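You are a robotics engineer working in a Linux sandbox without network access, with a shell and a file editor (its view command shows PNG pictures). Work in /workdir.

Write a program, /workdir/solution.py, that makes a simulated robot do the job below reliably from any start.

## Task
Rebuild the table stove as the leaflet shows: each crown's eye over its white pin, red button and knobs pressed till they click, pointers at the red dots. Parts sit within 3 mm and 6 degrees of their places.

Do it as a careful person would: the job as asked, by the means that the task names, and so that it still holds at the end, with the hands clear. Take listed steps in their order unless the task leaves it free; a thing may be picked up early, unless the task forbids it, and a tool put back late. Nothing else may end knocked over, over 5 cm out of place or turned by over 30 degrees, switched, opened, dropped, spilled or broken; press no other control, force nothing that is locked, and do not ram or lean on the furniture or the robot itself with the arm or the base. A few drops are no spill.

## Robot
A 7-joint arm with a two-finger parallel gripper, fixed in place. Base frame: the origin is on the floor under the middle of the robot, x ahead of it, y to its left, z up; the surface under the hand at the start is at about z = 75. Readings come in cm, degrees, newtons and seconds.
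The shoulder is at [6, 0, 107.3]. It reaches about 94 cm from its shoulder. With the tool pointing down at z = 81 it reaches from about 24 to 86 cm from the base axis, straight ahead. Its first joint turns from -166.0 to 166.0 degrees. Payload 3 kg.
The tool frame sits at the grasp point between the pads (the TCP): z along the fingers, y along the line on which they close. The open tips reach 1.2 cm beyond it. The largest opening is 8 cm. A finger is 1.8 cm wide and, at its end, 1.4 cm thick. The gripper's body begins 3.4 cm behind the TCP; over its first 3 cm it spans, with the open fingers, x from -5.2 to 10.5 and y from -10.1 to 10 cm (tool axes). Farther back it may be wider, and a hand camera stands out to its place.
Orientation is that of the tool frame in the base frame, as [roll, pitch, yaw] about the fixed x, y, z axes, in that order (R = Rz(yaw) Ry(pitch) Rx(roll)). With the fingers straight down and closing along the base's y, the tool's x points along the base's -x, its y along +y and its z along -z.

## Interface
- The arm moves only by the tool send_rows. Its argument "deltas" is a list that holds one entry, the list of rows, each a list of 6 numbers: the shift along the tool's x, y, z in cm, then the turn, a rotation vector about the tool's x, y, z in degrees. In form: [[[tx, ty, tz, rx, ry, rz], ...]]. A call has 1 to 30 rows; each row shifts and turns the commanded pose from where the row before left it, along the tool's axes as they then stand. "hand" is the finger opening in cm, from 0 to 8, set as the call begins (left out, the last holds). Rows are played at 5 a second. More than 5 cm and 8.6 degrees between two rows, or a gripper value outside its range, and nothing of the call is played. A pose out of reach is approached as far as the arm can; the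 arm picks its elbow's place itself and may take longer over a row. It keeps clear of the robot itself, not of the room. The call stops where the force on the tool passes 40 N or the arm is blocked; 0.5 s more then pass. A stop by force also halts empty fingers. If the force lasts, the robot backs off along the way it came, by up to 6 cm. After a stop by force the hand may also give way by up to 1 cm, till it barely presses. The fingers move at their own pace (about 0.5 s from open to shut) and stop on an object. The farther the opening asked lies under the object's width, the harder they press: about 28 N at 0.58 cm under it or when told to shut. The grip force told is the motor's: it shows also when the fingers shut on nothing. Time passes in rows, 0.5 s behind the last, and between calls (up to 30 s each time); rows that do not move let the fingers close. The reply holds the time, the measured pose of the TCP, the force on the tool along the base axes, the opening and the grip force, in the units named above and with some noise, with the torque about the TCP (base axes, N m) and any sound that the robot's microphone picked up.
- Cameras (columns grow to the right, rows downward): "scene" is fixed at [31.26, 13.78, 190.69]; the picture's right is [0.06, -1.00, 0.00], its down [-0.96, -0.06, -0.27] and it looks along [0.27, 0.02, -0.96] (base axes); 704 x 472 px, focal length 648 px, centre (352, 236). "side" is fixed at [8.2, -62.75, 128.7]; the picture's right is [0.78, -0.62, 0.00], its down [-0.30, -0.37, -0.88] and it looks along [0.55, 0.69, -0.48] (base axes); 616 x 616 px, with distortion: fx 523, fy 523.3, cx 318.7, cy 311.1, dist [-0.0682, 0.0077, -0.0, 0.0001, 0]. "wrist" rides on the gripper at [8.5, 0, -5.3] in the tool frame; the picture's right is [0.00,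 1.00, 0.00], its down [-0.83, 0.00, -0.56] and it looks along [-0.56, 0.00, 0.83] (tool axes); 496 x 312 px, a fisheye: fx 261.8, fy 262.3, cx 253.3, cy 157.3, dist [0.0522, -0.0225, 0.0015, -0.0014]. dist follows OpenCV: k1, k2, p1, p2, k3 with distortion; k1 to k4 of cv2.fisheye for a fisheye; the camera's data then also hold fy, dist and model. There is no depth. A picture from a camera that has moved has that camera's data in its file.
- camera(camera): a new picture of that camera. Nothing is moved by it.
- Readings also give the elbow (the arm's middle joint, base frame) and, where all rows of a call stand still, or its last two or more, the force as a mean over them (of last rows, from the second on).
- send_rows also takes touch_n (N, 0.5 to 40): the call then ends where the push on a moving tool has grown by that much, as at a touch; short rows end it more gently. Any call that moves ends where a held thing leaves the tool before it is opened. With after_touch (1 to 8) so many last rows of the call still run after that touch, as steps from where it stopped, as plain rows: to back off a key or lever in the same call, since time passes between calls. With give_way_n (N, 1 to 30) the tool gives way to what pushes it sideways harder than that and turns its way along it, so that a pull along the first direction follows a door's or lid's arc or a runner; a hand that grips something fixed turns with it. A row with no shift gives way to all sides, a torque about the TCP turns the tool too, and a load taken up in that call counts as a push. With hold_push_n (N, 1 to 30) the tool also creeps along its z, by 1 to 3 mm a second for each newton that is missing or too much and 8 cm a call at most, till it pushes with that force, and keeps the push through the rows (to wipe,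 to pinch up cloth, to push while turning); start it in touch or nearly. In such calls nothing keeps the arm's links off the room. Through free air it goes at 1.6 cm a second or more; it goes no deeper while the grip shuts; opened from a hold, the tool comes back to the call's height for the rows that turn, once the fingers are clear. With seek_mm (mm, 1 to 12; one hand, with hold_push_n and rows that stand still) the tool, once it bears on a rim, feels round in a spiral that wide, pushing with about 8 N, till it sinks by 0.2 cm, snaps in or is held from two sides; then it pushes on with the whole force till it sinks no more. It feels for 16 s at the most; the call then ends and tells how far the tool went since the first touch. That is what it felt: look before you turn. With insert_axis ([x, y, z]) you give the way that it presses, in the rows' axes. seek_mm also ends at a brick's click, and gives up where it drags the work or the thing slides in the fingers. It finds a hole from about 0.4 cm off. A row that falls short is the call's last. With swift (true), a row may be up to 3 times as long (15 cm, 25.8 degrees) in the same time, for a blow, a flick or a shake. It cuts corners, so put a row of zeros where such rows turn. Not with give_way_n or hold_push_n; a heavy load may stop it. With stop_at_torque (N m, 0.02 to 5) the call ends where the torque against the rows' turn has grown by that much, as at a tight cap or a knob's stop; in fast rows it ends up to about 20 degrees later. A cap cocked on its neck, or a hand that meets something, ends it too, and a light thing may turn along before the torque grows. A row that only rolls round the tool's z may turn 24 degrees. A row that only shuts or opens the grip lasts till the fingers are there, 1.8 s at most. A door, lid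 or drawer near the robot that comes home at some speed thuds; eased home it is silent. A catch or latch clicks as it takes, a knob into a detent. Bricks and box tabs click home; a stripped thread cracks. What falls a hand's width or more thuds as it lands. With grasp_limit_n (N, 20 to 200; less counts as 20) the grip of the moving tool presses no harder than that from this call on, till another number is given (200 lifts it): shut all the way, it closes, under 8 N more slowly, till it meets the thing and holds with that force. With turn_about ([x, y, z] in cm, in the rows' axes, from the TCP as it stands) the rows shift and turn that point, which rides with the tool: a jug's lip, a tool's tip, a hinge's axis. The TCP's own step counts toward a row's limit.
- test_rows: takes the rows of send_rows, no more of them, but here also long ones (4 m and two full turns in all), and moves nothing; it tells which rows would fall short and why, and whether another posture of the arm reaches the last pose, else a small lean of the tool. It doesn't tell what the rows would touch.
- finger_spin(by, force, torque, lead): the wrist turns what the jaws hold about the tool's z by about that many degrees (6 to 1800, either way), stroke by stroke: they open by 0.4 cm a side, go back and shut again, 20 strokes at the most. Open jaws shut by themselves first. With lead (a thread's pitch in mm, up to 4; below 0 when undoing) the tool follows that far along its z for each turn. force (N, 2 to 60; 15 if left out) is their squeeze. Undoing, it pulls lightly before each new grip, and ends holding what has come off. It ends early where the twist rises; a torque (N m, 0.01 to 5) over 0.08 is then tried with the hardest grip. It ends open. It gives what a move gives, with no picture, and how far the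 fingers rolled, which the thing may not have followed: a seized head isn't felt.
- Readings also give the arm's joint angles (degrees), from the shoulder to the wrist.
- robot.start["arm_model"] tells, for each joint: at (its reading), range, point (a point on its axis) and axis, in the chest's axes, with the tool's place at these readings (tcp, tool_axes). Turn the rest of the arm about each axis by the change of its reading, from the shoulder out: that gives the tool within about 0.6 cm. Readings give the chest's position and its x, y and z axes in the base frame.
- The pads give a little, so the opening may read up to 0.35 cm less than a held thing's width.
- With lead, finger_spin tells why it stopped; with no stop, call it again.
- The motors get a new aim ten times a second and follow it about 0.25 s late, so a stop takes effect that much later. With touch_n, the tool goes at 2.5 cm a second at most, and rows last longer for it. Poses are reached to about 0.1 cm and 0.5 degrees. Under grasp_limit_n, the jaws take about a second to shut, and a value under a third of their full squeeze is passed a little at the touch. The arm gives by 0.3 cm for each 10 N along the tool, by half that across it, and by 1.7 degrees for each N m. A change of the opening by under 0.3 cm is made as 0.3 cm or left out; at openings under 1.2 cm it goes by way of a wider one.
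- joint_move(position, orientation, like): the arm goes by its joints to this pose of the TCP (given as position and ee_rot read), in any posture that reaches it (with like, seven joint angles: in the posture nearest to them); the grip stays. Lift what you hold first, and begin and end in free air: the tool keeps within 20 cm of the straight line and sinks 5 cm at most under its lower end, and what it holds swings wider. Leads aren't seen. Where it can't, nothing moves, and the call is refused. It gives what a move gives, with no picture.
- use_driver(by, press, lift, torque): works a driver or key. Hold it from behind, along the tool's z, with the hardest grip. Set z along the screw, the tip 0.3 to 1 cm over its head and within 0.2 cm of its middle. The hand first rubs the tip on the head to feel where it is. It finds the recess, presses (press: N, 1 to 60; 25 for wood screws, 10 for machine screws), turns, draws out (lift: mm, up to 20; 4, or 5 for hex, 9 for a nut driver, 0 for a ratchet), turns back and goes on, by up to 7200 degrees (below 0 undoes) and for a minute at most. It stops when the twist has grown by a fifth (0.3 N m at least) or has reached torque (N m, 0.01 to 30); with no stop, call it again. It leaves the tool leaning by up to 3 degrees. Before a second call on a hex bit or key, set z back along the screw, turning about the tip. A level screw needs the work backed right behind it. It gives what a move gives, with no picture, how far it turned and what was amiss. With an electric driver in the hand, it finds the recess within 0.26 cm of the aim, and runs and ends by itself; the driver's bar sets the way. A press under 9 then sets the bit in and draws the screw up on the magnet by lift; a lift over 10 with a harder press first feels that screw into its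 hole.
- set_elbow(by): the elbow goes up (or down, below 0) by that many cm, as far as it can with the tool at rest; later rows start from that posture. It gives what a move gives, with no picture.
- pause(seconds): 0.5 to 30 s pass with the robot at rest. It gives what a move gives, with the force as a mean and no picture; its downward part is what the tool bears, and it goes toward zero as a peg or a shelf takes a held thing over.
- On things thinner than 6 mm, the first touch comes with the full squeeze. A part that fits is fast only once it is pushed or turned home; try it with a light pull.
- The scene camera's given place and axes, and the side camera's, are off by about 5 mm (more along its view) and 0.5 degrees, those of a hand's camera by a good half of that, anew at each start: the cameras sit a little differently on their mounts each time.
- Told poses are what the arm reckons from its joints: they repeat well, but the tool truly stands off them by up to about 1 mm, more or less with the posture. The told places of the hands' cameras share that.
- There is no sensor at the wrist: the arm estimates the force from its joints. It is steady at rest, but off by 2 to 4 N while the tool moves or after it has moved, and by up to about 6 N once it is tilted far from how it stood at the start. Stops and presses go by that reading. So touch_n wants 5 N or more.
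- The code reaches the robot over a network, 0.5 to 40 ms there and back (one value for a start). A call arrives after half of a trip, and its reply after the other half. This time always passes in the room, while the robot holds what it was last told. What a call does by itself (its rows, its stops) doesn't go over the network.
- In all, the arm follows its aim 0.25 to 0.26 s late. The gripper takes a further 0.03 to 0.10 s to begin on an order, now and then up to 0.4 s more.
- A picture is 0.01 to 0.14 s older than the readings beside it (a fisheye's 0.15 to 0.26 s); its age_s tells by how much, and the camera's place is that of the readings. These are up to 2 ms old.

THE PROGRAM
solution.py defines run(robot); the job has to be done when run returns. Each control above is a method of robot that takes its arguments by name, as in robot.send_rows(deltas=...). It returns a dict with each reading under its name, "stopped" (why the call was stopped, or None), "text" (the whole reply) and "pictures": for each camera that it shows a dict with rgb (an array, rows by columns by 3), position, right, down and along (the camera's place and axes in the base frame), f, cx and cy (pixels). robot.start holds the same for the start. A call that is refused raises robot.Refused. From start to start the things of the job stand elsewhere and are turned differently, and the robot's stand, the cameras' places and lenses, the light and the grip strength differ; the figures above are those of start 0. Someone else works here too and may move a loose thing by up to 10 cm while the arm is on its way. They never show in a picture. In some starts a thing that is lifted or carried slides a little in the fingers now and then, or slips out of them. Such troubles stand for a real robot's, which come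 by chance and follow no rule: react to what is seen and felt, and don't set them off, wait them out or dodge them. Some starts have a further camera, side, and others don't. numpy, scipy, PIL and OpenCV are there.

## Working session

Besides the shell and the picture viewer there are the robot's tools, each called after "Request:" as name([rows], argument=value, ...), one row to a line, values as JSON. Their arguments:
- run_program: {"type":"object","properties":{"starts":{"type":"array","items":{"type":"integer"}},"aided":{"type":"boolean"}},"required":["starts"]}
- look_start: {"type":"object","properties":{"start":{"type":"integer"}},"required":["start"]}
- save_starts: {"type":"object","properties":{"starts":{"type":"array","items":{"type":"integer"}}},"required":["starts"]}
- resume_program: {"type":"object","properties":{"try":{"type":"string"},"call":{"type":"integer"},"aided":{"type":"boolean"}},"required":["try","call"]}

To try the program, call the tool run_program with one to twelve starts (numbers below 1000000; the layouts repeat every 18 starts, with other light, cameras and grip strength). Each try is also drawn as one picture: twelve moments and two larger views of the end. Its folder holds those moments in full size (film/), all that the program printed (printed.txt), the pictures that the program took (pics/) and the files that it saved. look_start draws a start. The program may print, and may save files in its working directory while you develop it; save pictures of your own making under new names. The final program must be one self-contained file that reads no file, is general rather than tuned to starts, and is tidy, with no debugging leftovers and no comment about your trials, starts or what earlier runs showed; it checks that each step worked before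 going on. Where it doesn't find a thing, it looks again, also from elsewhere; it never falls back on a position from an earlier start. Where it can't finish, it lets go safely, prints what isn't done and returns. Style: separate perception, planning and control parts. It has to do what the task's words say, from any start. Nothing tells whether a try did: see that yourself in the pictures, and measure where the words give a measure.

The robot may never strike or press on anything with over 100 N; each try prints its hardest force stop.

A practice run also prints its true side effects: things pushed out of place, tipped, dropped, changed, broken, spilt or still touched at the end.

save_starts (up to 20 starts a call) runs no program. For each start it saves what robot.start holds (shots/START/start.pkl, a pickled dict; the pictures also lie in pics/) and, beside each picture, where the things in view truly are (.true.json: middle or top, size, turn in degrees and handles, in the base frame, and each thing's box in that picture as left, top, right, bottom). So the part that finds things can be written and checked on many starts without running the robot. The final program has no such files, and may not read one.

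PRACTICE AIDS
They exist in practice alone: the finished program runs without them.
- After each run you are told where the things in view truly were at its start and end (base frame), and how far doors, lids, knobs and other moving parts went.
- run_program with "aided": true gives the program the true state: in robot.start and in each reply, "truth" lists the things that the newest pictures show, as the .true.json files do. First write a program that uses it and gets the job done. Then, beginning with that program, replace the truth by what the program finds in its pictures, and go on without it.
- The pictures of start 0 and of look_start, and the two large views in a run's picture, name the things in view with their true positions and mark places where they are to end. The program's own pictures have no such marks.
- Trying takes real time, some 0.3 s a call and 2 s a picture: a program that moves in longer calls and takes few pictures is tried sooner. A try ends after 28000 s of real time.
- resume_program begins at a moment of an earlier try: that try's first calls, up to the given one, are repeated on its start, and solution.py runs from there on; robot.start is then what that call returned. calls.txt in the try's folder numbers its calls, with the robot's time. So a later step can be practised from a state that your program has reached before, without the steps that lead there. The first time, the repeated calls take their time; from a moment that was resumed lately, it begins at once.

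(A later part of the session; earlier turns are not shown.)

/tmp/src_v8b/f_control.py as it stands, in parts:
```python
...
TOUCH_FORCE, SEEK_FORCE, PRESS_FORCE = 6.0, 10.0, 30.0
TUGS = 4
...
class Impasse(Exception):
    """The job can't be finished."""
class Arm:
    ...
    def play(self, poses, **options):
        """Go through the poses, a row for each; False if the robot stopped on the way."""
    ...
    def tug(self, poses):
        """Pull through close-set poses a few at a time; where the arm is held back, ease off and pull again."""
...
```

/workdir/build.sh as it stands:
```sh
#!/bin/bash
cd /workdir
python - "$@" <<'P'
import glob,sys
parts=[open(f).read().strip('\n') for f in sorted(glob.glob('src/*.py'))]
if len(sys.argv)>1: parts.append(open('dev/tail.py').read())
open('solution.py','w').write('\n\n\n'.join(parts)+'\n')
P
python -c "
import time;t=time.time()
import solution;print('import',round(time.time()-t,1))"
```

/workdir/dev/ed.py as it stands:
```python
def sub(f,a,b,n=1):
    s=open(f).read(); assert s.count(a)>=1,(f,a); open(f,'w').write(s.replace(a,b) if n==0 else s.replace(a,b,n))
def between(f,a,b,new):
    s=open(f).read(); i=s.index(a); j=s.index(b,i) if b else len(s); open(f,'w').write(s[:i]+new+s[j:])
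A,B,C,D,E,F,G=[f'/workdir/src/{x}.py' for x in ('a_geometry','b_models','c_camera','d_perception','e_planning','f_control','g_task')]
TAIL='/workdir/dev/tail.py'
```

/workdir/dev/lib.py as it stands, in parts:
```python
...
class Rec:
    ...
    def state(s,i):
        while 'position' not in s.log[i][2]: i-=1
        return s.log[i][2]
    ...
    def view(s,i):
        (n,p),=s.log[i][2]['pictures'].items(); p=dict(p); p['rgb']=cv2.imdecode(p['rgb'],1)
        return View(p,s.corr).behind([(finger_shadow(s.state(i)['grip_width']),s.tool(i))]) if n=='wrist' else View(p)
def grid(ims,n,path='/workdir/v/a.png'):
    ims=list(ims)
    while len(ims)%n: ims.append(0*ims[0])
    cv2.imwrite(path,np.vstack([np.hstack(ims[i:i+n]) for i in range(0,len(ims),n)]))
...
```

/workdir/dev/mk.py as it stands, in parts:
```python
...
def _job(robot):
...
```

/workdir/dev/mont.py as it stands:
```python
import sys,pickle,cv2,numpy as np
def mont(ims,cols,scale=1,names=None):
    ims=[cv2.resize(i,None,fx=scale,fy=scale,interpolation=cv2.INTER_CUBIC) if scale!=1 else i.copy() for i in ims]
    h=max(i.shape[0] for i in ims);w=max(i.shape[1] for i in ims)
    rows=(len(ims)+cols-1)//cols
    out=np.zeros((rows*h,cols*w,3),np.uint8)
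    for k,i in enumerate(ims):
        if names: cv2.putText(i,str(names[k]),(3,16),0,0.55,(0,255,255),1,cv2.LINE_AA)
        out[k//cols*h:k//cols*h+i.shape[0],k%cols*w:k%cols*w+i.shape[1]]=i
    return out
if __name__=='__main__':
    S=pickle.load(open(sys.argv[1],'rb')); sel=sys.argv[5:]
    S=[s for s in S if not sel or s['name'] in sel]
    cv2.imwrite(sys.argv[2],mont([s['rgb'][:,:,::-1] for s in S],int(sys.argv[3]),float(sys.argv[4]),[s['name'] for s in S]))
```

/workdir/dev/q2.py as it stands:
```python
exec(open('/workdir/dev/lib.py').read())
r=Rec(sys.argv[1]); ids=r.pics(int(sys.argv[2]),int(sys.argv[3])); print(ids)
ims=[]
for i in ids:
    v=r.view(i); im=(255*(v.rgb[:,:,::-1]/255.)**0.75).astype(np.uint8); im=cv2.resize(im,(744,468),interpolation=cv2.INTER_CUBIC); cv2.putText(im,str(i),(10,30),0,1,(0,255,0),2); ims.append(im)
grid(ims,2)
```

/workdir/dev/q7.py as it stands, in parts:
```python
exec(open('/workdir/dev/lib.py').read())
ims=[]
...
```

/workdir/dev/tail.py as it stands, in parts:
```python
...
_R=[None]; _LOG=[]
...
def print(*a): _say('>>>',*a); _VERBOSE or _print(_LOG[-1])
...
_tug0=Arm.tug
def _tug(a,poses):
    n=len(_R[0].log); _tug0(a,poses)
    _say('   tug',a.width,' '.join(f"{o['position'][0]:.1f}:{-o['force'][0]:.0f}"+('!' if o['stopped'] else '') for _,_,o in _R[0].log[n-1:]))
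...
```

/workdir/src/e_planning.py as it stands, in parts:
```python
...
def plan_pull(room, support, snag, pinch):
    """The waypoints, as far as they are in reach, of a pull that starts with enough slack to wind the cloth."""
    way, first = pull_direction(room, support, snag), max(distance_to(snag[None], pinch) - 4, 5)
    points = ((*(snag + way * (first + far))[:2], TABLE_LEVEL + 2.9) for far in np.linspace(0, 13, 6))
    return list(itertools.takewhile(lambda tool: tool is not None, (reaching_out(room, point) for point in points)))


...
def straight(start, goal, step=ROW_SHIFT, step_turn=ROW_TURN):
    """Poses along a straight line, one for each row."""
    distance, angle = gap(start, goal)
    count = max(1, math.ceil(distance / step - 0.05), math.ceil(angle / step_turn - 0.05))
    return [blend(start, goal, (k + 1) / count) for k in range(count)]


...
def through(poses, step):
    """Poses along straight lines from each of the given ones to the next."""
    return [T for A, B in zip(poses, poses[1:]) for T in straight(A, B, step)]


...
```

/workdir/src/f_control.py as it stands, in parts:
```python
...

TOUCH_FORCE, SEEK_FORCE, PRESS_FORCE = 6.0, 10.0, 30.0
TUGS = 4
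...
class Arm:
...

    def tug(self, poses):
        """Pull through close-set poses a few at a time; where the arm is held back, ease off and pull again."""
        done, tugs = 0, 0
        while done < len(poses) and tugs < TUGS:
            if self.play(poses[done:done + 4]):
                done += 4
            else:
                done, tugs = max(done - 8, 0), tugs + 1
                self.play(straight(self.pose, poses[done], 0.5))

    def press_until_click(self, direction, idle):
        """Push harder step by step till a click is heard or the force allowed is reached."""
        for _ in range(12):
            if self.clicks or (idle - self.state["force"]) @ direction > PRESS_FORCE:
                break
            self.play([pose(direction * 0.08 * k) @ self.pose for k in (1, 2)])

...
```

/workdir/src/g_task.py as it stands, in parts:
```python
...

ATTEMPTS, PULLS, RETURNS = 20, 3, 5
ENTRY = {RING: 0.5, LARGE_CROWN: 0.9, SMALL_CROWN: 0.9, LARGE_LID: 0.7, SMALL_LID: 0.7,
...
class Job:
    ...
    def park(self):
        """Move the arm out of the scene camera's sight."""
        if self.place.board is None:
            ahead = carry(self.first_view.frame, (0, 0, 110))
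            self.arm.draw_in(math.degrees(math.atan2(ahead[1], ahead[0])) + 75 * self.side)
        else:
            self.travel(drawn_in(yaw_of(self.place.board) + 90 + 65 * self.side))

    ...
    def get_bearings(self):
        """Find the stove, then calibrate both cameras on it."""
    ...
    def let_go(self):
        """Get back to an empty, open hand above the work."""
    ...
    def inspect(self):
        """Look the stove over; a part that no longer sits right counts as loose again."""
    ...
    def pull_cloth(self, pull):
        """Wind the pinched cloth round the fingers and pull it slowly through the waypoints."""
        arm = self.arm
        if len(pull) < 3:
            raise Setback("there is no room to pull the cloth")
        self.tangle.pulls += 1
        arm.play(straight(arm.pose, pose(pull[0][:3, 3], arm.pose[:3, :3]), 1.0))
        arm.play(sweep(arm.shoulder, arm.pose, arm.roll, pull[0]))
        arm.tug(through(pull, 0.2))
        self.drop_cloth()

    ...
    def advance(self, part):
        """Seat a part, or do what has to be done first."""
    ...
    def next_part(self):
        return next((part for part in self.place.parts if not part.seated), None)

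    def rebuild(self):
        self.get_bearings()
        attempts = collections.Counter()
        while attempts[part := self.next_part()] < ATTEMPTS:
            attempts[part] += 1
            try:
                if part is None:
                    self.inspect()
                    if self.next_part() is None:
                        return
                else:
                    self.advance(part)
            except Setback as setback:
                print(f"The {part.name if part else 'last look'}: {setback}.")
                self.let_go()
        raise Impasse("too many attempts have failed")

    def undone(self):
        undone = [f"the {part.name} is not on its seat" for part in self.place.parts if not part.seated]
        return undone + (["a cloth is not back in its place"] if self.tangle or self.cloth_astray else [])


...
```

Request:
run_program(starts=[25,21,22,23,24,26])

```text
start 25: the program ran to its end; ended at 872 s after 521 calls; force stops 1, the hardest at 48 N; side effects: linen towel was pushed out of place; picture: runs/054_start25/film.png
truly, at the start (base frame, cm): cream table stove middle [55.6, 9.8, 79.5], turned -93.0 degrees; steel drip ring middle [56.5, 46.0, 76.9], turned -90.0 degrees; large brass crown middle [77.4, 34.4, 77.2], turned -115.0 degrees; large black burner lid middle [68.2, 34.6, 76.9], turned -90.0 degrees; round pan support middle [79.5, 50.6, 78.0], turned -122.0 degrees; steel drip ring middle [56.9, -25.7, 76.9], turned 89.0 degrees; small brass crown middle [77.4, -12.3, 77.2], turned -65.0 degrees; small black burner lid middle [68.2, -12.6, 76.9], turned -90.0 degrees; round pan support middle [75.3, -28.5, 78.0], turned -81.0 degrees; black stove knob middle [60.5, 34.6, 77.4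], turned -60.0 degrees; black stove knob middle [49.7, -12.6, 77.4], turned 176.0 degrees; red spark button middle [47.5, -20.3, 75.9], turned 180.0 degrees
truly, at the end (base frame, cm): cream table stove middle [55.5, 9.8, 79.5], turned -93.0 degrees; steel drip ring middle [58.0, 18.5, 82.1], turned -174.0 degrees; large brass crown middle [58.6, 18.5, 83.0], turned -93.0 degrees; large black burner lid middle [57.9, 18.5, 84.0], turned -166.0 degrees; round pan support middle [66.7, 50.7, 78.6], turned -123.0 degrees; steel drip ring middle [57.4, 0.9, 82.1], turned 167.0 degrees; small brass crown middle [57.9, 0.9, 83.0], turned -93.0 degrees; small black burner lid middle [57.2, 1.0, 84.0], turned -27.0 degrees; round pan support middle [75.3, -28.5, 78.0], turned -81.0 degrees; black stove knob middle [60.5, 34.6, 77.4], turned -60.0 degrees; black stove knob middle [49.7, -12.6, 77.4], turned 176.0 degrees; red spark button middle [47.5, -20.3, 75.9], turned 180.0 degrees; red tea towel middle [69.2, 50.8, 77.9], its own corners [[59.4, 46.0, 76.7], [79.8, 53.5, 76.3], [73.9, 56.7, 75.1], [68.0, 46.4, 78.1]], 18% lying open; grey stove board middle [65.7, 11.0, 75.6], turned -90.0 degrees
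#519 t870 >>> Stopped: a cloth is caught fast on the left pan support.
#521 t872 >>> Not done: the left pan support is not on its seat; the right pan support is not on its seat; the left knob is not on its seat; the right knob is not on its seat; the red button is not on its seat; a cloth is not back in its place.

start 21: the program ran to its end; ended at 702 s after 469 calls; force stops 0; side effects: none; picture: runs/054_start21/film.png
truly, at the start (base frame, cm): cream table stove middle [43.6, 52.1, 80.0], turned -45.0 degrees; steel drip ring middle [14.5, 72.5, 76.9], turned -45.0 degrees; large brass crown middle [37.5, 79.0, 77.2], turned -70.0 degrees; large black burner lid middle [30.8, 72.7, 76.9], turned -45.0 degrees; round pan support middle [26.4, 84.6, 78.5], turned -55.0 degrees; steel drip ring middle [64.6, 22.0, 76.9], turned -48.0 degrees; small brass crown middle [70.5, 46.0, 77.2], turned -20.0 degrees; small black burner lid middle [64.2, 39.3, 76.9], turned -45.0 degrees; round pan support middle [76.2, 34.9, 78.5], turned -35.0 degrees; black stove knob middle [20.8, 60.0, 77.4], turned -1.0 degrees; black stove knob middle [58.8, 33.9, 77.4], turned -75.0 degrees; red spark button middle [52.8, 20.6, 75.9], turned -23.0 degrees; grey stove board middle [45.8, 54.2, 75.6], turned -45.0 degrees
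truly, at the end (base frame, cm): cream table stove middle [43.6, 52.1, 80.0], turned -45.0 degrees; steel drip ring middle [39.1, 60.0, 82.4], turned -104.0 degrees; large brass crown middle [39.5, 60.5, 83.2], turned -46.0 degrees; large black burner lid middle [39.1, 60.1, 84.3], turned 44.0 degrees; round pan support middle [39.2, 60.1, 84.0], turned 45.0 degrees; steel drip ring middle [51.6, 47.5, 82.4], turned -19.0 degrees; small brass crown middle [52.0, 48.0, 83.2], turned -44.0 degrees; small black burner lid middle [51.5, 47.7, 84.3], turned 165.0 degrees; round pan support middle [51.6, 47.6, 84.0], turned 135.0 degrees; black stove knob middle [30.8, 51.8, 83.0], turned -45.0 degrees; black stove knob middle [43.3, 39.3, 83.0], turned -46.0 degrees; red spark button middle [37.1, 45.5, 82.6], turned -30.0 degrees
#469 t702 >>> The stove is rebuilt.

start 22: the program ran to its end; ended at 777 s after 524 calls; force stops 0; side effects: none; picture: runs/054_start22/film.png
truly, at the start (base frame, cm): cream table stove middle [63.5, 20.9, 79.4], turned 0.0 degrees; steel drip ring middle [61.5, 51.0, 76.9], turned -90.0 degrees; large brass crown middle [82.4, 39.4, 77.2], turned -115.0 degrees; large black burner lid middle [73.2, 39.6, 76.9], turned -90.0 degrees; round pan support middle [78.5, 51.2, 78.5], turned -100.0 degrees; steel drip ring middle [55.9, -26.2, 76.6], turned -34.0 degrees; small brass crown middle [82.4, -7.4, 77.2], turned -65.0 degrees; small black burner lid middle [73.2, -7.6, 76.9], turned -90.0 degrees; round pan support middle [73.7, -25.3, 78.0], turned 176.0 degrees; black stove knob middle [65.5, 39.6, 77.4], turned -60.0 degrees; black stove knob middle [61.5, -14.4, 77.4], turned -144.0 degrees;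 red spark button middle [53.2, -13.8, 75.9], turned 92.0 degrees; grey stove board middle [70.7, 16.0, 75.6], turned -90.0 degrees
truly, at the end (base frame, cm): cream table stove middle [63.5, 20.9, 79.4], turned 0.0 degrees; steel drip ring middle [72.1, 23.4, 82.2], turned -164.0 degrees; large brass crown middle [54.5, 23.8, 82.3], turned 0.0 degrees; large black burner lid middle [54.5, 23.2, 83.4], turned 100.0 degrees; round pan support middle [72.0, 23.3, 83.8], turned 180.0 degrees; steel drip ring middle [54.6, 23.2, 81.5], turned 82.0 degrees; small brass crown middle [72.1, 23.8, 83.0], turned 0.0 degrees; small black burner lid middle [72.1, 23.2, 84.1], turned 88.0 degrees; round pan support middle [54.5, 23.3, 83.1], turned 180.0 degrees; black stove knob middle [72.2, 11.6, 82.7], turned 0.0 degrees; black stove knob middle [54.6, 11.6, 82.0], turned 0.0 degrees; red spark button middle [63.4, 11.6, 82.0], turned -173.0 degrees
#177 t282 >>> The small crown: it does not sit right.
#524 t777 >>> The stove is rebuilt.

start 23: the program ran to its end; ended at 668 s after 458 calls; force stops 0; side effects: none; picture: runs/054_start23/film.png
truly, at the start (base frame, cm): cream table stove middle [62.7, 21.0, 80.0], turned -90.0 degrees; steel drip ring middle [56.5, 56.0, 76.9], turned -90.0 degrees; large brass crown middle [77.4, 44.4, 77.2], turned -115.0 degrees; large black burner lid middle [68.2, 44.6, 76.9], turned -90.0 degrees; round pan support middle [73.5, 56.2, 78.5], turned -100.0 degrees; steel drip ring middle [55.1, -23.9, 76.6], turned 118.0 degrees; small brass crown middle [77.4, -2.4, 77.2], turned -65.0 degrees; small black burner lid middle [68.2, -2.6, 76.9], turned -90.0 degrees; round pan support middle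 [75.5, -17.8, 78.5], turned -60.0 degrees; black stove knob middle [60.5, 44.6, 77.4], turned -60.0 degrees; black stove knob middle [56.3, -8.7, 77.4], turned 156.0 degrees; red spark button middle [45.3, -8.3, 75.9], turned -177.0 degrees; grey stove board middle [65.7, 21.0, 75.6], turned -90.0 degrees
truly, at the end (base frame, cm): cream table stove middle [62.7, 21.0, 80.0], turned -90.0 degrees; steel drip ring middle [65.1, 29.8, 82.4], turned -163.0 degrees; large brass crown middle [65.7, 29.8, 83.2], turned -90.0 degrees; large black burner lid middle [65.1, 29.8, 84.3], turned -80.0 degrees; round pan support middle [65.2, 29.9, 84.0], turned 0.0 degrees; steel drip ring middle [65.1, 12.2, 82.4], turned -4.0 degrees; small brass crown middle [65.7, 12.2, 83.2], turned -89.0 degrees; small black burner lid middle [65.3, 12.1, 84.3], turned 2.0 degrees; round pan support middle [65.2, 12.2, 84.0], turned -180.0 degrees; black stove knob middle [53.4, 29.8, 83.0], turned -90.0 degrees; black stove knob middle [53.4, 12.2, 83.0], turned -90.0 degrees; red spark button middle [53.4, 21.0, 82.6], turned -161.0 degrees
#458 t668 >>> The stove is rebuilt.

start 24: the program ran to its end; ended at 876 s after 552 calls; force stops 0; side effects: none; picture: runs/054_start24/film.png
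truly, at the start (base frame, cm): cream table stove middle [57.5, 10.8, 80.0], turned 92.0 degrees; steel drip ring middle [56.5, 46.0, 76.9], turned -90.0 degrees; large brass crown middle [77.4, 34.4, 77.2], turned -115.0 degrees; large black burner lid middle [68.2, 34.6, 76.9], turned -90.0 degrees; round pan support middle [73.5, 46.2, 78.5], turned -100.0 degrees; steel drip ring middle [54.1, -29.1, 76.9], turned -57.0 degrees; small brass crown middle [78.5, -15.1, 77.2], turned -2.0 degrees; small black burner lid middle [68.2, -12.6, 76.9], turned -90.0 degrees; round pan support middle [74.5, -28.9, 78.0], turned 169.0 degrees; black stove knob middle [60.5, 34.6, 77.4], turned -60.0 degrees; black stove knob middle [60.6, -14.9, 77.4], turned -31.0 degrees; red spark button middle [44.0, -15.2, 75.9], turned 120.0 degrees
truly, at the end (base frame, cm): cream table stove middle [57.5, 10.8, 80.0], turned 92.0 degrees; steel drip ring middle [54.8, 19.5, 82.4], turned 171.0 degrees; large brass crown middle [54.8, 1.9, 83.2], turned 92.0 degrees; large black burner lid middle [55.4, 1.9, 84.3], turned -54.0 degrees; round pan support middle [54.8, 19.5, 84.0], turned 1.0 degrees; steel drip ring middle [55.3, 1.8, 82.4], turned -10.0 degrees; small brass crown middle [54.4, 19.5, 83.2], turned 91.0 degrees; small black burner lid middle [54.9, 19.5, 84.3], turned 12.0 degrees; round pan support middle [55.4, 1.9, 84.0], turned 2.0 degrees; black stove knob middle [66.5, 19.9, 83.0], turned 92.0 degrees; black stove knob middle [67.1, 2.3, 83.0], turned 91.0 degrees; red spark button middle [66.8, 11.1, 82.6], turned -140.0 degrees
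#152 t241 >>> The small crown: it slipped out of the fingers.
#185 t308 >>> The small crown: it is no longer where it was.
#552 t876 >>> The stove is rebuilt.

start 26: the program ran to its end; ended at 760 s after 509 calls; force stops 0; side effects: none; picture: runs/054_start26/film.png
truly, at the start (base frame, cm): cream table stove middle [67.7, 16.0, 80.0], turned -90.0 degrees; steel drip ring middle [61.5, 51.0, 76.9], turned -90.0 degrees; large brass crown middle [82.4, 39.4, 77.2], turned -115.0 degrees; large black burner lid middle [73.2, 39.6, 76.9], turned -90.0 degrees; round pan support middle [78.5, 51.2, 78.5], turned -100.0 degrees; steel drip ring middle [61.5, -19.0, 76.9], turned -90.0 degrees; small brass crown middle [81.2, -12.1, 77.2], turned -117.0 degrees; small black burner lid middle [73.2, -7.6, 76.9], turned -90.0 degrees; round pan support middle [81.2, -28.0, 78.0], turned -71.0 degrees; black stove knob middle [65.5, 39.6, 77.4], turned -60.0 degrees; black stove knob middle [65.5, -7.6, 77.4], turned -120.0 degrees; red spark button middle [53.0, -17.9, 75.9], turned -24.0 degrees
truly, at the end (base frame, cm): cream table stove middle [67.7, 16.0, 80.0], turned -90.0 degrees; steel drip ring middle [70.1, 24.8, 82.4], turned -170.0 degrees; large brass crown middle [70.6, 24.8, 83.2], turned -90.0 degrees; large black burner lid middle [70.2, 24.8, 84.3], turned 174.0 degrees; round pan support middle [70.0, 24.8, 84.0], turned 0.0 degrees; steel drip ring middle [70.2, 7.2, 82.4], turned -71.0 degrees; small brass crown middle [70.6, 7.2, 83.2], turned -89.0 degrees; small black burner lid middle [70.0, 7.1, 84.3], turned -16.0 degrees; round pan support middle [70.1, 7.2, 84.0], turned 90.0 degrees; black stove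 knob middle [58.4, 24.8, 83.0], turned -90.0 degrees; black stove knob middle [58.4, 7.2, 83.0], turned -90.0 degrees; red spark button middle [58.4, 16.0, 82.6], turned -24.0 degrees
#44 t97 >>> The left drip ring: it slipped out of the fingers.
#509 t760 >>> The stove is rebuilt.
```

```bash
cd /workdir && export OMP_NUM_THREADS=1 OPENBLAS_NUM_THREADS=1 && grep -v "  fit in\|  identify\|  refit\|turn in\|is_home" runs/054_start25/log.txt | cut -c1-420 | awk -F'[# ]' '$2>225'; python dev/q2.py 054_start25 225 521
```

```text
#228 t349    ! stopped in row 13: the force on the tool changed by as much  None [57.2, 0.92, 85.2] [-1.0, 1.1, 1.1] 4.09 
#228 t349 insert small lid True left [-0.02 0.04 -0.09 | -0.2 -0.0 0.3] head -13 lean 1 reach 42.5 bend 29 roll 13 j7 0.2
#233 t355 sits_well small lid True 1v [-0.06 -0.04 -0.01 | 1.1 0.7 0.0] sight 0.98
#233 t355 advance ==== small lid True
#239 t363 examine left pan support at [79.8 51.1 77.2] -> True (79.47 50.37 75.64 yaw 57.7 lean 7.1)
#245 t374 look_at_cloth [91.1 52.8 76.7] area 347 home None
#251 t384 find_table_edge 0.86 (23.63 52.64 74.88 yaw -90.0 lean 0.0) [0.00 1.05 -0.09 | -0.0 0.0 -0.2]
#251 t384 find_snag [7.2 0.3 0. ]
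#251 t384 swing_to_trail -2
#251 t384 plan_grasp left pan support NONE
#251 t384 plan_grasp left pan support NONE
#251 t384 plan_grasp left pan support cost 1.0 [4.74 4.74 4.16 | -11.8 28.4 43.9] head -166 lean 26 reach 69.0 bend 36 roll -138
#263 t401 find_in_hand score 0.78 change [0.05 -0.01 -0.00 | 0.0 0.2 0.2] width 0.68
#268 t415    ! stopped in row 16: the force on the tool changed by as much  None [33.73, 52.14, 79.27] [-0.7, 1.6, 2.2] 0.68 
#270 t418 advance ==== left pan support False
#278 t427 examine left pan support at [40.4 52.2 77.2] -> True (40.37 52.16 75.04 yaw 45.3 lean 0.3)
#284 t434 look_at_cloth [52.  53.8 76.7] area 362 home [91.1 52.8 76.7]
#284 t434 find_snag [ 7.  -1.8  0. ]
#284 t434 swing_to_trail 15
#284 t434 plan_grasp left pan support cost 0.0 [4.66 4.66 4.02 | -2.4 5.7 45.0] head 90 lean 6 reach 61.6 bend 49 roll -27
#295 t450 find_in_hand score 0.61 change [0.03 -0.00 0.14 | 0.0 -0.0 0.0] width 0.68
#303 t467 advance ==== left pan support False
#320 t492 examine left pan support at [27.  52.7 76. ] -> True (27.56 52.74 74.37 yaw 0.1 lean 17.1)
#326 t512 look_at_cloth [35.9 58.2 76.7] area 318 home [91.1 52.8 76.7]
#326 t512 find_snag [6.  4.1 0. ]
#326 t512 swing_to_trail -34
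#326 t512 plan_pinch (41.73 59.72 77.00 yaw -90.0 lean 180.0) head 0 lean 0 reach 61.5 bend 41 roll 59
#330 t525    ! stopped in row 21: the force on the tool changed by as much  None [41.78, 59.79, 76.46] [-1.1, -0.6, 1.5] 6.97 
#332 t533 pinch_up [41.79, 59.79, 76.41] [-0.3, -0.9, 8.1] width 0.42
#332 t533 plan_pull 6 (38.00 58.51 77.90 yaw 0.0 lean 180.0) head -119 lean 0 reach 58.5 bend 37 roll -180 -> (50.31 62.69 77.90 yaw -125.2 lean 168.0) head -125 lean 12 reach 64.8 bend 33 roll -180
#352 t564    tug 0.29 38.0:2 38.7:3 39.6:3 40.3:3 41.0:4 41.7:5 42.4:6 43.4:4 43.9:8 44.6:14 45.8:10 46.1:16 47.0:19 47.8:19 48.6:20 49.4:20 49.8:27 51.3:6
#354 t567 advance ==== left pan support False
#362 t576 examine left pan support at [27.  52.7 76.3] -> True (28.07 53.24 74.11 yaw -0.0 lean 11.6)
#368 t584 look_at_cloth [43.2 57.  76.7] area 375 home [91.1 52.8 76.7]
#368 t584 find_snag [ 7.  -1.9  0. ]
#368 t584 swing_to_trail 16
#368 t584 plan_pinch (43.29 50.62 77.00 yaw -90.0 lean 180.0) head 0 lean 0 reach 54.9 bend 32 roll 53
#372 t596    ! stopped in row 21: the force on the tool changed by as much  None [43.37, 50.67, 76.77] [-0.8, 1.0, 1.6] 7.0 
#374 t604 pinch_up [43.33, 50.68, 76.67] [-2.4, 0.8, 7.0] width 0.46
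#374 t604 plan_pull 6 (39.60 50.58 77.90 yaw 0.0 lean 180.0) head -124 lean 0 reach 52.6 bend 30 roll -180 -> (52.46 48.69 77.90 yaw 0.0 lean 180.0) head -134 lean 0 reach 59.1 bend 38 roll -180
#385 t624    ! stopped in row 2: the force on the tool passed its limit at  None [45.68, 49.81, 77.79] [0.1, 0.3, 0.2] 0.21 
#397 t639    tug 0.21 39.6:1 40.3:2 41.0:6 41.8:10 42.8:9 43.2:15 44.2:20 44.8:26 45.3:37 45.7:-0! 44.4:-2 45.1:-1 46.0:-0 46.7:0 47.5:1 48.3:1 49.1:0 49.9:1 50.7:2 51.5:2 52.2:3 52.4:3
#399 t643 advance ==== left pan support False
#406 t652 draw_in 66 [68.4, -24.6, 4.9, 136.6, 2.1, 67.7, -129.5]
#409 t656 examine left pan support at [27.7 53.2 76.1] -> False (28.07 53.24 74.11 yaw -0.0 lean 11.6)
#412 t670 take_stock left pan support (35.11 47.68 75.06 yaw 80.8 lean 1.1); right pan support (75.35 -28.16 75.22 yaw 8.9 lean 7.9); left knob (60.52 34.70 76.20 yaw -61.4 lean 0.6); right knob (49.70 -12.55 76.20 yaw 178.7 lean 0.2); red button (47.45 -20.15 75.00 yaw 0.0 lean 0.1)
#412 t670 candidates left pan support [[35.1, 47.6, 77.1], [75.4, -28.4, 77.2]]
#419 t696 examine left pan support at [35.1 47.6 77.1] -> True (35.26 47.45 75.04 yaw 80.7 lean 0.2)
#425 t705 look_at_cloth [46.3 55.9 76.7] area 396 home [91.1 52.8 76.7]
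#425 t705 find_snag [7.  1.9 0. ]
#425 t705 swing_to_trail -16
#425 t705 plan_grasp left pan support cost 0.0 [4.66 4.66 4.02 | -2.4 5.7 45.0] head 126 lean 6 reach 51.5 bend 34 roll -53
#437 t721 find_in_hand score 0.54 change [0.12 0.01 0.06 | 0.0 0.3 -0.0] width 0.68
#444 t738 advance ==== left pan support False
#452 t748 examine left pan support at [27.  52.7 75.9] -> True (27.49 52.62 74.05 yaw -0.1 lean 12.4)
#458 t757 look_at_cloth [41.1 57.8 76.7] area 335 home [91.1 52.8 76.7]
#458 t757 find_snag [7.2 0.4 0. ]
#458 t757 swing_to_trail -3
#458 t757 plan_pinch (43.90 53.38 77.00 yaw 90.0 lean 180.0) head -0 lean 0 reach 57.5 bend 35 roll 55
#462 t768    ! stopped in row 22: the force on the tool changed by as much  None [44.03, 53.54, 76.31] [-0.3, -0.9, 2.5] 6.97 
#464 t776 pinch_up [44.01, 53.51, 76.33] [-0.2, 0.6, 7.9] width 0.34
#464 t776 plan_pull 6 (40.02 53.13 77.90 yaw 0.0 lean 180.0) head -123 lean 0 reach 55.0 bend 33 roll -180 -> (53.02 53.47 77.90 yaw 0.0 lean 180.0) head -131 lean 0 reach 63.0 bend 44 roll -180
#483 t806    tug 0.32 40.0:1 40.8:2 41.6:2 42.4:2 43.2:1 44.0:1 44.8:1 45.6:3 46.3:5 47.2:6 47.8:10 48.8:8 49.3:14 50.0:23 51.0:27 51.7:33 53.2:28 53.2:25
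#485 t811 advance ==== left pan support False
#488 t817 draw_in 48 [49.8, -27.8, 4.0, 139.2, 2.0, 68.5, -152.4]
#494 t824 examine left pan support at [27.1 52.6 76. ] -> True (28.08 51.24 74.13 yaw -0.1 lean 11.7)
#500 t832 look_at_cloth [45.3 50.1 76.7] area 289 home [91.1 52.8 76.7]
#500 t832 find_snag [ 7.1 -1.3  0. ]
#500 t832 swing_to_trail 11
#500 t832 plan_grasp left pan support NONE
#500 t832 plan_grasp left pan support cost 0.2 [4.58 4.58 4.07 | 4.7 -11.4 44.8] head -136 lean 9 reach 44.3 bend 29 roll -142
#512 t849 find_in_hand score 0.64 change [-0.03 -0.00 -0.14 | 0.4 18.3 3.4] width 0.68
#517 t866    ! stopped in row 16: the force on the tool changed by as much  None [60.36, 49.19, 80.49] [-1.6, -0.5, 2.8] 0.68 
#519 t870 >>> Stopped: a cloth is caught fast on the left pan support.
#521 t872 >>> Not done: the left pan support is not on its seat; the right pan support is not on its seat; the left knob is not on its seat; the right knob is not on its seat; the red button is not on its seat; a cloth is not back in its place.
#521 t872 cpu 113
[233, 236, 239, 242, 245, 248, 251, 256, 263, 275, 278, 281, 284, 289, 295, 308, 311, 314, 317, 320, 323, 326, 359, 362, 365, 368, 404, 409, 412, 416, 419, 422, 425, 430, 437, 449, 452, 455, 458, 491, 494, 497, 500, 505, 512]
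```

```bash
cd /workdir && export OMP_NUM_THREADS=1 OPENBLAS_NUM_THREADS=1 && cat dev/q7.py && python - <<'E'
exec(open('/workdir/dev/lib.py').read())
r=Rec('054_start25')
ims=[]
for i in [236,239,275,308,311,359,362,419,449,452,491,494]:
    v=r.view(i); im=(255*(v.rgb[:,:,::-1]/255.)**0.75).astype(np.uint8); im=cv2.resize(im,(660,415),interpolation=cv2.INTER_CUBIC); cv2.putText(im,str(i),(10,30),0,1,(0,255,0),2); ims.append(im)
grid(ims,3)
E
```

```text
exec(open('/workdir/dev/lib.py').read())
ims=[]
for spec in sys.argv[1:]:
    run,i,x,y=spec.split(':'); r=Rec(run); v=r.view(int(i))
    T=shift(float(x),float(y),77.0)@turn('z',-90)
    im=rect(v,T,(16,16),0.08); im=(255*(im/255.)**0.75).astype(np.uint8); cv2.putText(im,run+':'+i,(5,20),0,0.6,(0,255,0),2); ims.append(im)
grid(ims,4)
```

View /workdir/v/a.png

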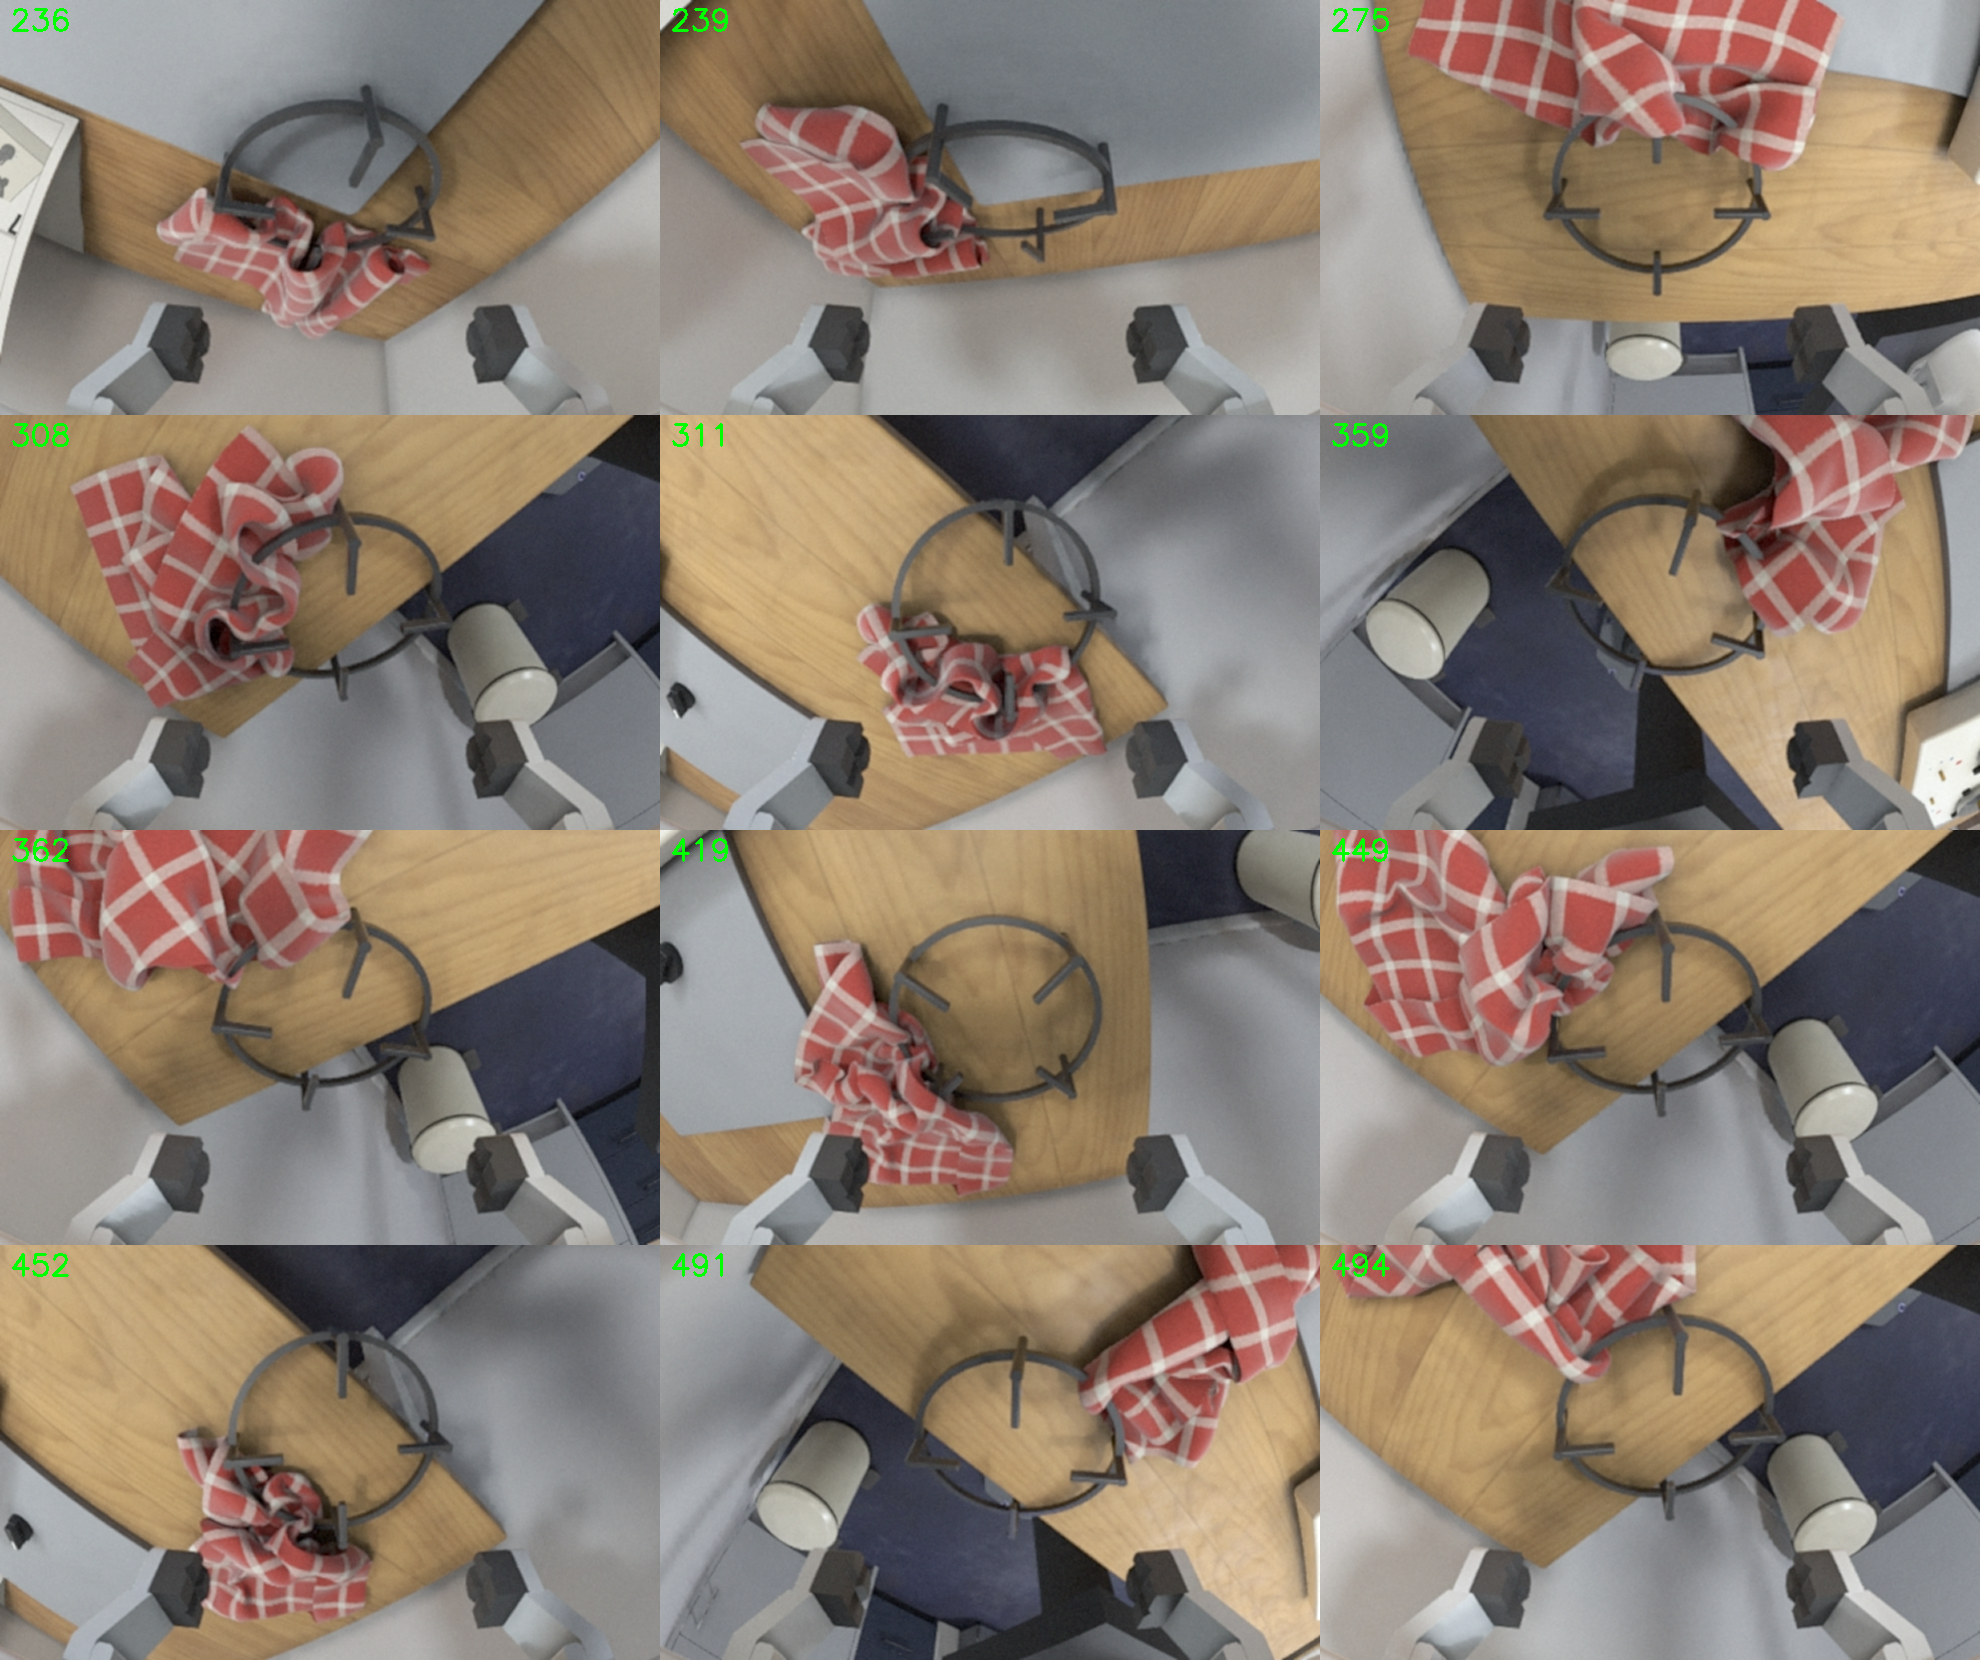

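```bash
cd /workdir && python - <<'E'
exec(open('dev/ed.py').read())
between(F,'    def tug(self','    def press_until_click','''    def tug(self, poses, least):
        """Pull through close-set poses, past the first `least` only while something resists.

        Where the arm is held back, it eases off and pulls again.
        """
        done, tugs = 0, 0
        while done < len(poses) and tugs < TUGS and (done < least or math.hypot(*self.state["force"][:2]) > TAUT_FORCE):
            if self.play(poses[done:done + 4]):
                done += 4
            else:
                done, tugs, least = max(done - 8, 0), tugs + 1, max(least, done + 4)
                self.play(straight(self.pose, poses[done], 0.5))

''')
sub(F,'TOUCH_FORCE, SEEK_FORCE, PRESS_FORCE = 6.0, 10.0, 30.0','TOUCH_FORCE, TAUT_FORCE, SEEK_FORCE, PRESS_FORCE = 6.0, 8.0, 10.0, 30.0')
sub(E,'for far in np.linspace(0, 13, 6))','for far in np.arange(0, 24, 2.6))')
sub(G,'arm.tug(through(pull, 0.2))','arm.tug(through(pull, 0.2), len(through(pull[:6], 0.2)))')
sub(G,'ATTEMPTS, PULLS, RETURNS = 20, 3, 5','STEPS, SETBACKS = 30, 5  # how many steps a part may take, and how often the same setback may befall it\nPULLS, RETURNS = 7, 5  # how often a caught cloth is pulled at, and how often it is then moved towards its place')
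between(G,'    def rebuild(self):','    def undone','''    def rebuild(self):
        self.get_bearings()
        steps, setbacks = collections.Counter(), collections.Counter()
        while max(steps.values(), default=0) < STEPS and max(setbacks.values(), default=0) < SETBACKS:
            part = self.next_part()
            steps[part] += 1
            try:
                if part is None:
                    self.inspect()
                    if self.next_part() is None:
                        return
                else:
                    self.advance(part)
            except Setback as setback:
                print(f"The {part.name if part else 'last look'}: {setback}.")
                setbacks[part, str(setback)] += 1
                self.let_go()
        raise Impasse("too many attempts have failed")

''')
sub(TAIL,'''def _tug(a,poses):
    n=len(_R[0].log); _tug0(a,poses)''','''def _tug(a,*poses):
    n=len(_R[0].log); _tug0(a,*poses)''')
E
cat > dev/x3.py <<'E'

def _run(robot):
    j=_job(robot); part=j.next_part(); _tr(robot,'start')
    for n in range(22):
        if not part.on_cloth and j.tangle is None and n: break
        try: j.advance(part)
        except Setback as e: print(e); j.let_go()
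        except Impasse as e: print(e); j.let_go(); break
        _tr(robot,f'step {n}')
    j.park(); _tr(robot,'end')
E
./build.sh dev
```

```text
import 0.7
```

Request:
run_program(starts=[25,43,61,79])

```text
start 25: the program ran to its end; ended at 2263 s after 1058 calls; force stops 8, the hardest at 48 N; side effects: linen towel was pushed out of place; picture: runs/055_start25/film.png
truly, at the start (base frame, cm): cream table stove middle [55.6, 9.8, 79.5], turned -93.0 degrees; steel drip ring middle [56.5, 46.0, 76.9], turned -90.0 degrees; large brass crown middle [77.4, 34.4, 77.2], turned -115.0 degrees; large black burner lid middle [68.2, 34.6, 76.9], turned -90.0 degrees; round pan support middle [79.5, 50.6, 78.0], turned -122.0 degrees; steel drip ring middle [56.9, -25.7, 76.9], turned 89.0 degrees; small brass crown middle [77.4, -12.3, 77.2], turned -65.0 degrees; small black burner lid middle [68.2, -12.6, 76.9], turned -90.0 degrees; round pan support middle [75.3, -28.5, 78.0], turned -81.0 degrees; black stove knob middle [60.5, 34.6, 77.4], turned -60.0 degrees; black stove knob middle [49.7, -12.6, 77.4], turned 176.0 degrees; red spark button middle [47.5, -20.3, 75.9], turned 180.0 degrees
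truly, at the end (base frame, cm): cream table stove middle [55.8, 9.8, 79.5], turned -93.0 degrees; steel drip ring middle [58.4, 18.5, 82.1], turned 169.0 degrees; large brass crown middle [58.9, 18.4, 83.0], turned -93.0 degrees; large black burner lid middle [58.2, 18.4, 84.0], turned -140.0 degrees; round pan support middle [97.0, 54.1, 77.4], turned -118.0 degrees; steel drip ring middle [57.6, 0.9, 82.1], turned 174.0 degrees; small brass crown middle [58.0, 0.9, 83.0], turned -93.0 degrees; small black burner lid middle [57.4, 0.9, 84.0], turned -111.0 degrees; round pan support middle [58.3, 18.4, 83.7], turned -3.0 degrees; black stove knob middle [61.2, 34.6, 77.4], turned -61.0 degrees; black stove knob middle [49.9, -12.4, 77.4], turned 176.0 degrees; red spark button middle [47.5, -20.3, 75.9], turned 180.0 degrees; grey stove board middle [66.3, 11.0, 75.6], turned -91.0 degrees; table stove leaflet middle [93.5, 11.0, 88.3], turned -90.0 degrees
#632 t1111 >>> The left pan support: the cloth is out of reach.
#641 t1127 >>> The left pan support: the cloth is out of reach.
#650 t1143 >>> The left pan support: the cloth is out of reach.
#758 t1408 >>> The right pan support: it is not to be seen.
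#852 t1670 >>> The right pan support: it is not to be seen.
#910 t1860 >>> The right pan support: it is not to be seen.
#996 t2083 >>> The right pan support: it is not to be seen.
#1057 t2257 >>> The right pan support: it is not to be seen.
#1058 t2263 >>> Stopped: too many attempts have failed.
#1058 t2263 >>> Not done: the right pan support is not on its seat; the left knob is not on its seat; the right knob is not on its seat; the red button is not on its seat; a cloth is not back in its place.

start 43: the program ran to its end; ended at 1089 s after 688 calls; force stops 2, the hardest at 46 N; side effects: none; picture: runs/055_start43/film.png
truly, at the start (base frame, cm): cream table stove middle [55.6, 9.8, 79.5], turned -93.0 degrees; steel drip ring middle [56.5, 46.0, 76.9], turned -90.0 degrees; large brass crown middle [77.4, 34.4, 77.2], turned -115.0 degrees; large black burner lid middle [68.2, 34.6, 76.9], turned -90.0 degrees; round pan support middle [79.5, 50.6, 78.0], turned -122.0 degrees; steel drip ring middle [56.9, -25.7, 76.9], turned 89.0 degrees; small brass crown middle [77.4, -12.3, 77.2], turned -65.0 degrees; small black burner lid middle [68.2, -12.6, 76.9], turned -90.0 degrees; round pan support middle [75.3, -28.5, 78.0], turned -81.0 degrees; black stove knob middle [60.5, 34.6, 77.4], turned -60.0 degrees; black stove knob middle [49.7, -12.6, 77.4], turned 176.0 degrees; red spark button middle [47.5, -20.3, 75.9], turned 180.0 degrees
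truly, at the end (base frame, cm): cream table stove middle [55.5, 9.8, 79.5], turned -93.0 degrees; steel drip ring middle [58.0, 18.4, 82.1], turned 174.0 degrees; large brass crown middle [58.6, 18.5, 83.0], turned -93.0 degrees; large black burner lid middle [58.0, 18.5, 84.0], turned 168.0 degrees; round pan support middle [58.0, 18.6, 83.7], turned 177.0 degrees; steel drip ring middle [57.4, 0.9, 82.1], turned -180.0 degrees; small brass crown middle [57.8, 0.8, 83.0], turned -92.0 degrees; small black burner lid middle [57.2, 0.8, 84.0], turned 13.0 degrees; round pan support middle [57.2, 0.9, 83.7], turned 177.0 degrees; black stove knob middle [46.5, 19.0, 81.9], turned -92.0 degrees; black stove knob middle [45.7, 1.4, 81.9], turned -92.0 degrees; red spark button middle [46.1, 10.2, 81.5], turned -162.0 degrees
#688 t1089 >>> The stove is rebuilt.

start 61: the program ran to its end; ended at 1137 s after 719 calls; force stops 0; side effects: none; picture: runs/055_start61/film.png
truly, at the start (base frame, cm): cream table stove middle [55.6, 9.8, 79.5], turned -93.0 degrees; steel drip ring middle [56.5, 46.0, 76.9], turned -90.0 degrees; large brass crown middle [77.4, 34.4, 77.2], turned -115.0 degrees; large black burner lid middle [68.2, 34.6, 76.9], turned -90.0 degrees; round pan support middle [79.6, 50.6, 78.0], turned -122.0 degrees; steel drip ring middle [56.9, -25.7, 76.9], turned 89.0 degrees; small brass crown middle [77.4, -12.4, 77.2], turned -65.0 degrees; small black burner lid middle [68.2, -12.6, 76.9], turned -90.0 degrees; round pan support middle [75.3, -28.6, 78.0], turned -81.0 degrees; black stove knob middle [60.5, 34.6, 77.4], turned -60.0 degrees; black stove knob middle [49.7, -12.6, 77.4], turned 176.0 degrees; red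 spark button middle [47.5, -20.3, 75.9], turned 180.0 degrees; grey stove board middle [65.7, 11.0, 75.6], turned -90.0 degrees
truly, at the end (base frame, cm): cream table stove middle [55.5, 9.8, 79.5], turned -93.0 degrees; steel drip ring middle [58.2, 18.5, 82.1], turned -166.0 degrees; large brass crown middle [58.7, 18.5, 83.0], turned -93.0 degrees; large black burner lid middle [58.1, 18.5, 84.0], turned 2.0 degrees; round pan support middle [58.1, 18.5, 83.7], turned 177.0 degrees; steel drip ring middle [57.3, 0.9, 82.1], turned -174.0 degrees; small brass crown middle [57.8, 0.8, 83.0], turned -93.0 degrees; small black burner lid middle [57.3, 0.8, 84.0], turned -48.0 degrees; round pan support middle [57.2, 0.8, 83.7], turned 177.0 degrees; black stove knob middle [46.5, 19.0, 81.9], turned -93.0 degrees; black stove knob middle [45.7, 1.4, 81.9], turned -93.0 degrees; red spark button middle [46.1, 10.2, 81.5], turned -163.0 degrees
#609 t972 >>> The right knob: it is no longer where it was.
#719 t1137 >>> The stove is rebuilt.

start 79: the program ran to its end; ended at 1116 s after 690 calls; force stops 1, the hardest at 46 N; side effects: none; picture: runs/055_start79/film.png
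truly, at the start (base frame, cm): cream table stove middle [55.6, 9.8, 79.5], turned -93.0 degrees; steel drip ring middle [56.5, 46.0, 76.9], turned -90.0 degrees; large brass crown middle [77.4, 34.4, 77.2], turned -115.0 degrees; large black burner lid middle [68.2, 34.6, 76.9], turned -90.0 degrees; round pan support middle [79.5, 50.6, 78.0], turned -122.0 degrees; steel drip ring middle [56.9, -25.7, 76.9], turned 89.0 degrees; small brass crown middle [77.4, -12.3, 77.2], turned -65.0 degrees; small black burner lid middle [68.2, -12.6, 76.9], turned -90.0 degrees; round pan support middle [75.3, -28.5, 78.0], turned -81.0 degrees; black stove knob middle [60.5, 34.6, 77.4], turned -60.0 degrees; black stove knob middle [49.7, -12.6, 77.4], turned 176.0 degrees; red spark button middle [47.5, -20.3, 75.9], turned 180.0 degrees; grey stove board middle [65.7, 11.0, 75.6], turned -90.0 degrees
truly, at the end (base frame, cm): cream table stove middle [55.5, 9.8, 79.5], turned -93.0 degrees; steel drip ring middle [58.1, 18.6, 82.1], turned -172.0 degrees; large brass crown middle [58.6, 18.5, 83.0], turned -93.0 degrees; large black burner lid middle [58.1, 18.5, 84.0], turned 62.0 degrees; round pan support middle [58.0, 18.5, 83.7], turned -93.0 degrees; steel drip ring middle [57.3, 0.9, 82.1], turned 168.0 degrees; small brass crown middle [57.9, 0.9, 83.0], turned -92.0 degrees; small black burner lid middle [57.2, 1.0, 84.0], turned 3.0 degrees; round pan support middle [57.2, 0.9, 83.7], turned 177.0 degrees; black stove knob middle [46.5, 19.0, 81.9], turned -93.0 degrees; black stove knob middle [45.7, 1.4, 81.9], turned -93.0 degrees; red spark button middle [46.1, 10.2, 81.5], turned 176.0 degrees
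#690 t1116 >>> The stove is rebuilt.
```

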